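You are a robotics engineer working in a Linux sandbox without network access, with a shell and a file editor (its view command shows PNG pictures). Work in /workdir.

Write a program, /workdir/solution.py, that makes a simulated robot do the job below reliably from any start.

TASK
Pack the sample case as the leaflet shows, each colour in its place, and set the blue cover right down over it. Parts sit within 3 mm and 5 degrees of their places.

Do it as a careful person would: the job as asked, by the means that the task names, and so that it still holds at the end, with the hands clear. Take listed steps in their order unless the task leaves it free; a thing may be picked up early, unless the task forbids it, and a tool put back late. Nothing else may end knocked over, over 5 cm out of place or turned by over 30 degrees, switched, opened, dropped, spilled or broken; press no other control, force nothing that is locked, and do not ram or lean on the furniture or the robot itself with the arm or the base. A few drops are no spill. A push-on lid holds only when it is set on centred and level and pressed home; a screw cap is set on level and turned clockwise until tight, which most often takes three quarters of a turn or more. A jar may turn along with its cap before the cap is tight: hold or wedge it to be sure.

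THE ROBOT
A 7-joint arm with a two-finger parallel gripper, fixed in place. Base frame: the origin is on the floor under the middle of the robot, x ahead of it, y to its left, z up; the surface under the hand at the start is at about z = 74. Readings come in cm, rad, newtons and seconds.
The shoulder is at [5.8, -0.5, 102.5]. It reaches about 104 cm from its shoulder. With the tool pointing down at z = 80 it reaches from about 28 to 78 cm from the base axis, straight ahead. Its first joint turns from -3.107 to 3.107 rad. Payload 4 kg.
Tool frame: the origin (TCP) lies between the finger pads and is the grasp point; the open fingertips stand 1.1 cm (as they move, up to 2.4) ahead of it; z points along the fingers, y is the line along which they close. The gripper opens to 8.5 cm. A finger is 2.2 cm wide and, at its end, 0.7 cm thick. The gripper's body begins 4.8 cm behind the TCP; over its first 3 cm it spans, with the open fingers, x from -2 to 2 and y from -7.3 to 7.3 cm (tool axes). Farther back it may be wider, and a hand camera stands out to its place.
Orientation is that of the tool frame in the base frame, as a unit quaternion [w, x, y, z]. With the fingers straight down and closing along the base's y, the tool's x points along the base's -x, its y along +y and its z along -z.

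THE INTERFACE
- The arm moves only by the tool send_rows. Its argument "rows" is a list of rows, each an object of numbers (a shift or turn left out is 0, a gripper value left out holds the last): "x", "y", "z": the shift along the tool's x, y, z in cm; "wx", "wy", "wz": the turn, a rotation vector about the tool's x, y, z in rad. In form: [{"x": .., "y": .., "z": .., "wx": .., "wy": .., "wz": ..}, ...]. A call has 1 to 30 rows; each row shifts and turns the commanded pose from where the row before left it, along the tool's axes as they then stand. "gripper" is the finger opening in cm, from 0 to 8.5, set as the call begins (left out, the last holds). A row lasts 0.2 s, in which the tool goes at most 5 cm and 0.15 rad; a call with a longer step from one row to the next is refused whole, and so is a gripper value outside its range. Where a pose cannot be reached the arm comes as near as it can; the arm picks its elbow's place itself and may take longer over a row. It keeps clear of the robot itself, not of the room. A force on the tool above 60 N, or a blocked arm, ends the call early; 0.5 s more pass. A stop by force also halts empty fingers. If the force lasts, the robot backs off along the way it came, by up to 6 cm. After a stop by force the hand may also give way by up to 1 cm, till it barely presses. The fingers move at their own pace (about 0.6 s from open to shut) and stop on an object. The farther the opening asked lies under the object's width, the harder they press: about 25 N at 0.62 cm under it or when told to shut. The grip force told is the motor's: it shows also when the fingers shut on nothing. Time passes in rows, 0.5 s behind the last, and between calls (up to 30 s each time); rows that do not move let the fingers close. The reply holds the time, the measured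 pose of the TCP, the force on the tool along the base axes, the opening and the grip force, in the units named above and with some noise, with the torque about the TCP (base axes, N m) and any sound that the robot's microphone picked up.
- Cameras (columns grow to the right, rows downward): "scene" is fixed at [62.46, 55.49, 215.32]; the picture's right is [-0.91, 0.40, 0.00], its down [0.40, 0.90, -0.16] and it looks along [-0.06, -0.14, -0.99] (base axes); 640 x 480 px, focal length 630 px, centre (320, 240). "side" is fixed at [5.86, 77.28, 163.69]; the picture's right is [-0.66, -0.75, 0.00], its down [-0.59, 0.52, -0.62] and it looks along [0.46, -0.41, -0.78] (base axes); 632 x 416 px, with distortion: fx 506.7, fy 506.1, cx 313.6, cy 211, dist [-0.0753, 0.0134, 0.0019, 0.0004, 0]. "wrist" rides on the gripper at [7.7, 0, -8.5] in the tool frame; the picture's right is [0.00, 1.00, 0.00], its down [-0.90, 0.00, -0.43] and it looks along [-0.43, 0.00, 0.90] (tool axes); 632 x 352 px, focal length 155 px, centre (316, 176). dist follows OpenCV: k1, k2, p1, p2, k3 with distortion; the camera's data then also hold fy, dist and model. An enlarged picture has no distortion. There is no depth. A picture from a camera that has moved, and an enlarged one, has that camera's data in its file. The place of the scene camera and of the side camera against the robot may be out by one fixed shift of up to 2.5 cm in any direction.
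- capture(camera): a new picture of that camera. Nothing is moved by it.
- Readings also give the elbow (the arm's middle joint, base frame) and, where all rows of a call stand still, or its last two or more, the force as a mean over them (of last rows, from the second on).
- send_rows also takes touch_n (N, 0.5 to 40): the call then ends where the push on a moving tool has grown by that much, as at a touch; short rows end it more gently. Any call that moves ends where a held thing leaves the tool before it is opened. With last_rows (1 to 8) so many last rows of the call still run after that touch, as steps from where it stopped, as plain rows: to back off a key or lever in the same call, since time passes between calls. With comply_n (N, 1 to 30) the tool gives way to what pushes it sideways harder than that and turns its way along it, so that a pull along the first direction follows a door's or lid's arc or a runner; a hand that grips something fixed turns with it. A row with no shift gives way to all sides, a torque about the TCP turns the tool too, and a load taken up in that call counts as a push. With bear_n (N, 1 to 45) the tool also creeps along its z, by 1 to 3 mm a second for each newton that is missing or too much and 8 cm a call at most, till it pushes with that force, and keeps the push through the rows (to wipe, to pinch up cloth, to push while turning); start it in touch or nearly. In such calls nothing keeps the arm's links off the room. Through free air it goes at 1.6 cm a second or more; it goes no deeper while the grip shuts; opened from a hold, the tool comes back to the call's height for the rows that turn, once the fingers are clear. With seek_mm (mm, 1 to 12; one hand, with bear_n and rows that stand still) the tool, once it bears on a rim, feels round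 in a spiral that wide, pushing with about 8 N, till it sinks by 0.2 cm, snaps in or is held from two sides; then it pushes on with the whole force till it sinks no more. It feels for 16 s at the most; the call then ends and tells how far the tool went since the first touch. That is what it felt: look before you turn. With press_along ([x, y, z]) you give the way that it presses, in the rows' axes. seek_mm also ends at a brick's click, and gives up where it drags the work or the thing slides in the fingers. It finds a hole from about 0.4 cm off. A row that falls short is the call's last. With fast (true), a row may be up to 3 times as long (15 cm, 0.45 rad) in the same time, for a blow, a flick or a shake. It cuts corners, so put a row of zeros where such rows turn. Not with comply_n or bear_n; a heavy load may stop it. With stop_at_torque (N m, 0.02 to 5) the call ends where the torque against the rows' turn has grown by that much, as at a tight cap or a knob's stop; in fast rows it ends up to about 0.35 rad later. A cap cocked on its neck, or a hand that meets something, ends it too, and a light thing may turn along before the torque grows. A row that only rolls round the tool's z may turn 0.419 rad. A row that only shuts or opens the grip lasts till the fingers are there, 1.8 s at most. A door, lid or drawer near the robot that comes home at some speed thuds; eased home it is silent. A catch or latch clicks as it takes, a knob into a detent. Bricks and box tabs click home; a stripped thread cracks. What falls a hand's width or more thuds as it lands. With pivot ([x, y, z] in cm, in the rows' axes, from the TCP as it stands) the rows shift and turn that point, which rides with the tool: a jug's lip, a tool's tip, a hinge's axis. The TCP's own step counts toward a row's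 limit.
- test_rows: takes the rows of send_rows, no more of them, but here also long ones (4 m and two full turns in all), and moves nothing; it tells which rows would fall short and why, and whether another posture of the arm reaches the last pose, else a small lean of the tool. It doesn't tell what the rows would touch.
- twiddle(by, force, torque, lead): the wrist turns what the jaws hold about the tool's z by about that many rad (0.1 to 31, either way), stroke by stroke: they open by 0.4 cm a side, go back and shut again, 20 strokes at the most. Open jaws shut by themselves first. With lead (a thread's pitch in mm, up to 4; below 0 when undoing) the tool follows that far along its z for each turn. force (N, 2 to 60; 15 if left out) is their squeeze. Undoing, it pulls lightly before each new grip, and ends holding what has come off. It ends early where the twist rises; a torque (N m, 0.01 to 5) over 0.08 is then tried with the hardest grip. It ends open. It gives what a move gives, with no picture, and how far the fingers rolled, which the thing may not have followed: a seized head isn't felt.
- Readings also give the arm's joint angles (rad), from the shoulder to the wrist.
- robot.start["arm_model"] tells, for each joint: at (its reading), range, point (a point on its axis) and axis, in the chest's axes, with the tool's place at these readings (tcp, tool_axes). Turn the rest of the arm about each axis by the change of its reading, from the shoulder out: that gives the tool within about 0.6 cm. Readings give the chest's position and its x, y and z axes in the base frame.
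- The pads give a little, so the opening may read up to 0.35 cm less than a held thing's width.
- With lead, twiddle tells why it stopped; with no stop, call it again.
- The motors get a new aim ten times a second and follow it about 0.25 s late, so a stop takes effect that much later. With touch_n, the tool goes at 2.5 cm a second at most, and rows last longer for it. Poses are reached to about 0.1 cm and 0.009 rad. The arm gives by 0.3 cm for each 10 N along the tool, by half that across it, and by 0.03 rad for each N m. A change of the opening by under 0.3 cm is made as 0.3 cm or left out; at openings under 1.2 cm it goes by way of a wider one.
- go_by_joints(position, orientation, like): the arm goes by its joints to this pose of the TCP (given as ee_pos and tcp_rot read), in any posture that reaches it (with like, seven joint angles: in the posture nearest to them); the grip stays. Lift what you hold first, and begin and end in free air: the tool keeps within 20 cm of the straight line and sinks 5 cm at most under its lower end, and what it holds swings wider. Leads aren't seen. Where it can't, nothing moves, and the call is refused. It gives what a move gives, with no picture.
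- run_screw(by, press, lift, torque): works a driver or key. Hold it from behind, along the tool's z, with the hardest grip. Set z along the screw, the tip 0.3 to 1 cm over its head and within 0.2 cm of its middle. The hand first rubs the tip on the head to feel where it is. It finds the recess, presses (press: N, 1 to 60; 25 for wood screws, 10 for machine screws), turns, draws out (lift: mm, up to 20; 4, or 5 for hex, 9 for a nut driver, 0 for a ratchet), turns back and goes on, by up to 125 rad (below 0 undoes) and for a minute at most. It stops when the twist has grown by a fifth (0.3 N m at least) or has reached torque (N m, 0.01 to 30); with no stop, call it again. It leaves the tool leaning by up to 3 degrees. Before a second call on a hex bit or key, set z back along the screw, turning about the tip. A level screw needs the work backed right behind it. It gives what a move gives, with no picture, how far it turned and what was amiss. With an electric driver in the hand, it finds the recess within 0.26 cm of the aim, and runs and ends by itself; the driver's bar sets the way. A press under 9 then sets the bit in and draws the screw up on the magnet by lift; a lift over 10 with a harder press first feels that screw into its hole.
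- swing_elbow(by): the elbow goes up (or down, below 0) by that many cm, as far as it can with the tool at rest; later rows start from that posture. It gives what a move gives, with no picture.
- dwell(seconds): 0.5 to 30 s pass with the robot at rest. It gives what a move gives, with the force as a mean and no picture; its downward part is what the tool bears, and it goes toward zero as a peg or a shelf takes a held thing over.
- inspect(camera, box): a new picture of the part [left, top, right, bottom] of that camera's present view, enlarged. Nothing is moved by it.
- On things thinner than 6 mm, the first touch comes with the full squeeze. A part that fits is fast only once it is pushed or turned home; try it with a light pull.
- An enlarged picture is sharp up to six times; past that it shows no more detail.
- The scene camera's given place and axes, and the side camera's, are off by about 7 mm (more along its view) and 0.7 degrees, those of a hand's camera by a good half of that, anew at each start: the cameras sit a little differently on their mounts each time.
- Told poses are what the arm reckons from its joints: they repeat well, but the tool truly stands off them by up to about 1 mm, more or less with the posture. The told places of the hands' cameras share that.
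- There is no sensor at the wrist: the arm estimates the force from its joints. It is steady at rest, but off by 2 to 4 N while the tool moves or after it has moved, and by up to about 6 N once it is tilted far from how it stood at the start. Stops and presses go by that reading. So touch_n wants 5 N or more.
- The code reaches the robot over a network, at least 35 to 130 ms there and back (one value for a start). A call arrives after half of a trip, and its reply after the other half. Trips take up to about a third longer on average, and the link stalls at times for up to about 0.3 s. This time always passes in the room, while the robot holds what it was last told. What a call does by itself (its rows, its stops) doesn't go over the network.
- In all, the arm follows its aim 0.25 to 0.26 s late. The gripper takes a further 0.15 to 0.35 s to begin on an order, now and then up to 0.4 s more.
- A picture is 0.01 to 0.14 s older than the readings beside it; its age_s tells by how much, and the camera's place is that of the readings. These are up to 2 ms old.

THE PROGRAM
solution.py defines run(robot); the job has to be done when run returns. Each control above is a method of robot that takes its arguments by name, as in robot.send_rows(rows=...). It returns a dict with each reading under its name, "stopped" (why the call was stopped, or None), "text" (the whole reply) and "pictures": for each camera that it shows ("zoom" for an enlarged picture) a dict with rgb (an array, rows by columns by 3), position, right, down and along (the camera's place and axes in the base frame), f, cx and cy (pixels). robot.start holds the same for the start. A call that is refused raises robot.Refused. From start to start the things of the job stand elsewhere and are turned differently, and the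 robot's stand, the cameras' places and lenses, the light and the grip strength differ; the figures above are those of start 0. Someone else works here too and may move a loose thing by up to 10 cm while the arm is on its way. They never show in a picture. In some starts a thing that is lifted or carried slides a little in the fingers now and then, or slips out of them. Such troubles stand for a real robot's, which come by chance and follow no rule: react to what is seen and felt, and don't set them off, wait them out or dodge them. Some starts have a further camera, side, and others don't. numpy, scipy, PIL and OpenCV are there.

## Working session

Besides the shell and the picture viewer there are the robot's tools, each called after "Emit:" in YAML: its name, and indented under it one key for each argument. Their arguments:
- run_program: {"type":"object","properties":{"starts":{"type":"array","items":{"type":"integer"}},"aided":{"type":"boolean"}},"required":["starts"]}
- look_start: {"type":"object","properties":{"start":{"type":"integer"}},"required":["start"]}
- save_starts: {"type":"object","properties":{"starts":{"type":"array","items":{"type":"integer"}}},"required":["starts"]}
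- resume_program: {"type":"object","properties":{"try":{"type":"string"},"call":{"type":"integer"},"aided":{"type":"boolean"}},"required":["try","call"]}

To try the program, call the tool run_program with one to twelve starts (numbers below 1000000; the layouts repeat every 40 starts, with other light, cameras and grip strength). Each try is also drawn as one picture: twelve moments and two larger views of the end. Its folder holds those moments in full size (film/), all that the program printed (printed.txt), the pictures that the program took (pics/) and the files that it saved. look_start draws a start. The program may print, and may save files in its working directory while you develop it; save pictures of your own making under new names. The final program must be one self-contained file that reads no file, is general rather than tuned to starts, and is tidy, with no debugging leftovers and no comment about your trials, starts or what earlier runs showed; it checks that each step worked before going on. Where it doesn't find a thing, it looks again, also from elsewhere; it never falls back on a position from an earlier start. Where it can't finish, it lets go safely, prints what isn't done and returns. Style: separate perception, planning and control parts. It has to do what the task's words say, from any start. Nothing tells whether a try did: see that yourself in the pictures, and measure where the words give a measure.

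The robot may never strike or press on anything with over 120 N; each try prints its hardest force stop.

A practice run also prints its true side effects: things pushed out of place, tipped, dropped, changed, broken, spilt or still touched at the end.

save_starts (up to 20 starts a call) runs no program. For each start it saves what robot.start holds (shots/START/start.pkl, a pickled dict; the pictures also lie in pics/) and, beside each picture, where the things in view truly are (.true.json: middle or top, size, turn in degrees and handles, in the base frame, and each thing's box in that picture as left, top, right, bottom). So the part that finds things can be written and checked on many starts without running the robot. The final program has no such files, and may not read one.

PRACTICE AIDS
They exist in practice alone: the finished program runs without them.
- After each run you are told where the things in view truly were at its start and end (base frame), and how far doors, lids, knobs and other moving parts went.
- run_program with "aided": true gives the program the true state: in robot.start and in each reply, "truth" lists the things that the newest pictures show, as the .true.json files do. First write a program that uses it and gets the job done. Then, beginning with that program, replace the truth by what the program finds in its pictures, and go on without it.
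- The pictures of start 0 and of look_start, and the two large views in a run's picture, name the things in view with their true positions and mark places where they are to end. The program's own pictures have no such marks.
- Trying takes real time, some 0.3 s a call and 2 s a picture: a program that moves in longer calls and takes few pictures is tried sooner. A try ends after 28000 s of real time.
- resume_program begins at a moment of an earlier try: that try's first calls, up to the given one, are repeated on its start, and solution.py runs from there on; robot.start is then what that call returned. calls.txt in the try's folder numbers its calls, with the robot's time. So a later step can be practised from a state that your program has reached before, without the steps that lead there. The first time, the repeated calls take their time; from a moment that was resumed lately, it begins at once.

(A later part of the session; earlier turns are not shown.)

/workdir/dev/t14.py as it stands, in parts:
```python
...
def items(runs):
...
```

View /workdir/dev/out/a.png

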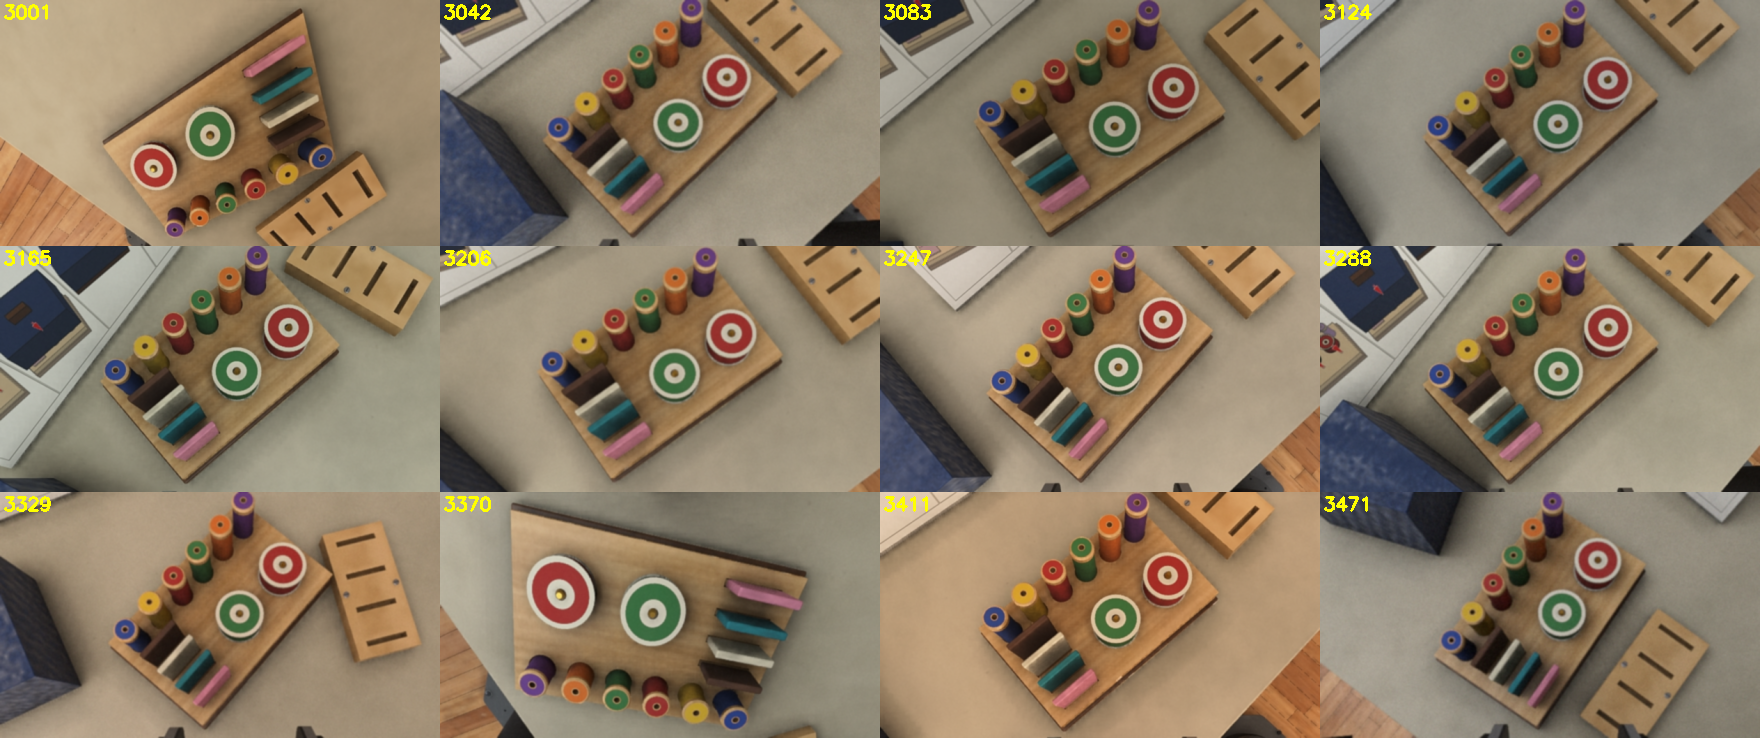

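```bash
cd /workdir && cmp solution.py dev/final_028.py && echo same && wc -l solution.py && grep -nE "^(HOLES|SLOTS|PEGS)" -A3 solution.py | head -30; ls; ls -d tries/* 2>/dev/null | tail -15; grep -nE "open\(|pickle|np\.save|imwrite|truth" solution.py | head
```

```text
same
2389 solution.py
27:HOLES = [(3.8 * i - 9.5, 4.7) for i in range(6)]
28-HOLE_RADIUS = 1.34
29:SLOTS = [(-8.0, 1.2 - 2.4 * i) for i in range(4)]
30-SLOT = (5.1, 0.69)
31:PEGS = [(0.2, -2.8), (7.8, -2.8)]
32-PEG = (0.8, 0.8, 2.4)
33-
34-SIZES = {"bobbin": (2.6, 2.6, 5.2), "reel": (5.4, 5.4, 2.0), "card": (5.0, 0.7, 5.6),
dev
pics
runs
shots
solution.py
src
start0
```

```bash
cd /workdir && find . -maxdepth 3 -type d -name "*3411*" | head; ls dev | head -80
```

```text
./runs/028_start3411
build.sh
collect1.py
core0.py
drop.py
e1.py
e2.py
e3.py
e4.py
ed.py
endcheck.py
exp1.py
final_024.py
final_025.py
final_027.py
final_028.py
geo0.py
geo1.py
geo2.py
geo3.py
geo4.py
hist.py
kin_test.py
leaf.py
leaflets.pkl
lib.py
mock.py
mockall.sh
mont.py
moves.py
out
ov.py
ovz.py
p1.py
p10.py
p11.py
p12.py
p13.py
p14.py
p15.py
p16.py
p17.py
p18.py
p19.py
p2.py
p20.py
p21.py
p22.py
p23.py
p24.py
p25.py
p26.py
p27.py
p28.py
p29.py
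p3.py
p30.py
p31.py
p32.py
p33.py
p34.py
p4.py
p5.py
p6.py
p7.py
p8.py
p9.py
rep.py
sheet.py
show_log.py
stat.py
stat2.py
sum.py
surv.sh
t1.py
t10.py
t11.py
t12.py
t13.py
t14.py
t15.py
```

```bash
cd /workdir && ls runs/028_start3411 runs/028_start3411/film; cat runs/028_start3411/printed.txt; python3 - <<'E'
import numpy as np
c=np.array([61.3,14.8])
parts={'blue':(66.9,23.9),'yellow':(66.6,20.2),'red':(66.2,16.3),'green':(65.8,12.5),'orange':(65.5,8.7),'purple':(65.2,4.9),'pink':(56.1,23.4),'teal':(58.4,23.1),'cream':(60.9,22.9),'brown':(63.2,22.7),'greenreel':(58.6,14.9),'redreel':(57.9,7.4)}
seats=[(3.8*i-9.5,4.7) for i in range(6)]+[(-8.0,1.2-2.4*i) for i in range(4)]+[(0.2,-2.8),(7.8,-2.8)]
S=np.array(seats)
for deg in (-94.5,-95,-95.5):
    a=np.radians(deg);R=np.array([[np.cos(a),-np.sin(a)],[np.sin(a),np.cos(a)]])
    out=[]
    for n,p in parts.items():
        l=R.T@(np.array(p)-c); d=np.linalg.norm(S-l,axis=1).min(); out.append(f"{n} {10*d:.1f}")
    print(deg,', '.join(out))
E
```

```text
runs/028_start3411:
calls.txt
film
film.png
pics
printed.txt
solution.py

runs/028_start3411/film:
00_0s.png
01_38s.png
02_66s.png
03_91s.png
04_119s.png
05_150s.png
06_201s.png
07_255s.png
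08_324s.png
09_401s.png
10_495s.png
11_595s.png
Setback: what the fingers held has slipped out.
The case is packed and covered.
-94.5 blue 1.7, yellow 1.9, red 0.7, green 0.5, orange 0.6, purple 0.7, pink 2.2, teal 0.7, cream 1.7, brown 0.8, greenreel 1.3, redreel 1.6
-95 blue 1.0, yellow 1.8, red 0.5, green 0.2, orange 0.2, purple 0.5, pink 1.3, teal 0.2, cream 1.0, brown 0.4, greenreel 1.2, redreel 1.4
-95.5 blue 0.9, yellow 1.9, red 0.7, green 0.4, orange 0.7, purple 1.3, pink 0.6, teal 0.8, cream 0.4, brown 0.8, greenreel 1.1, redreel 1.7
```

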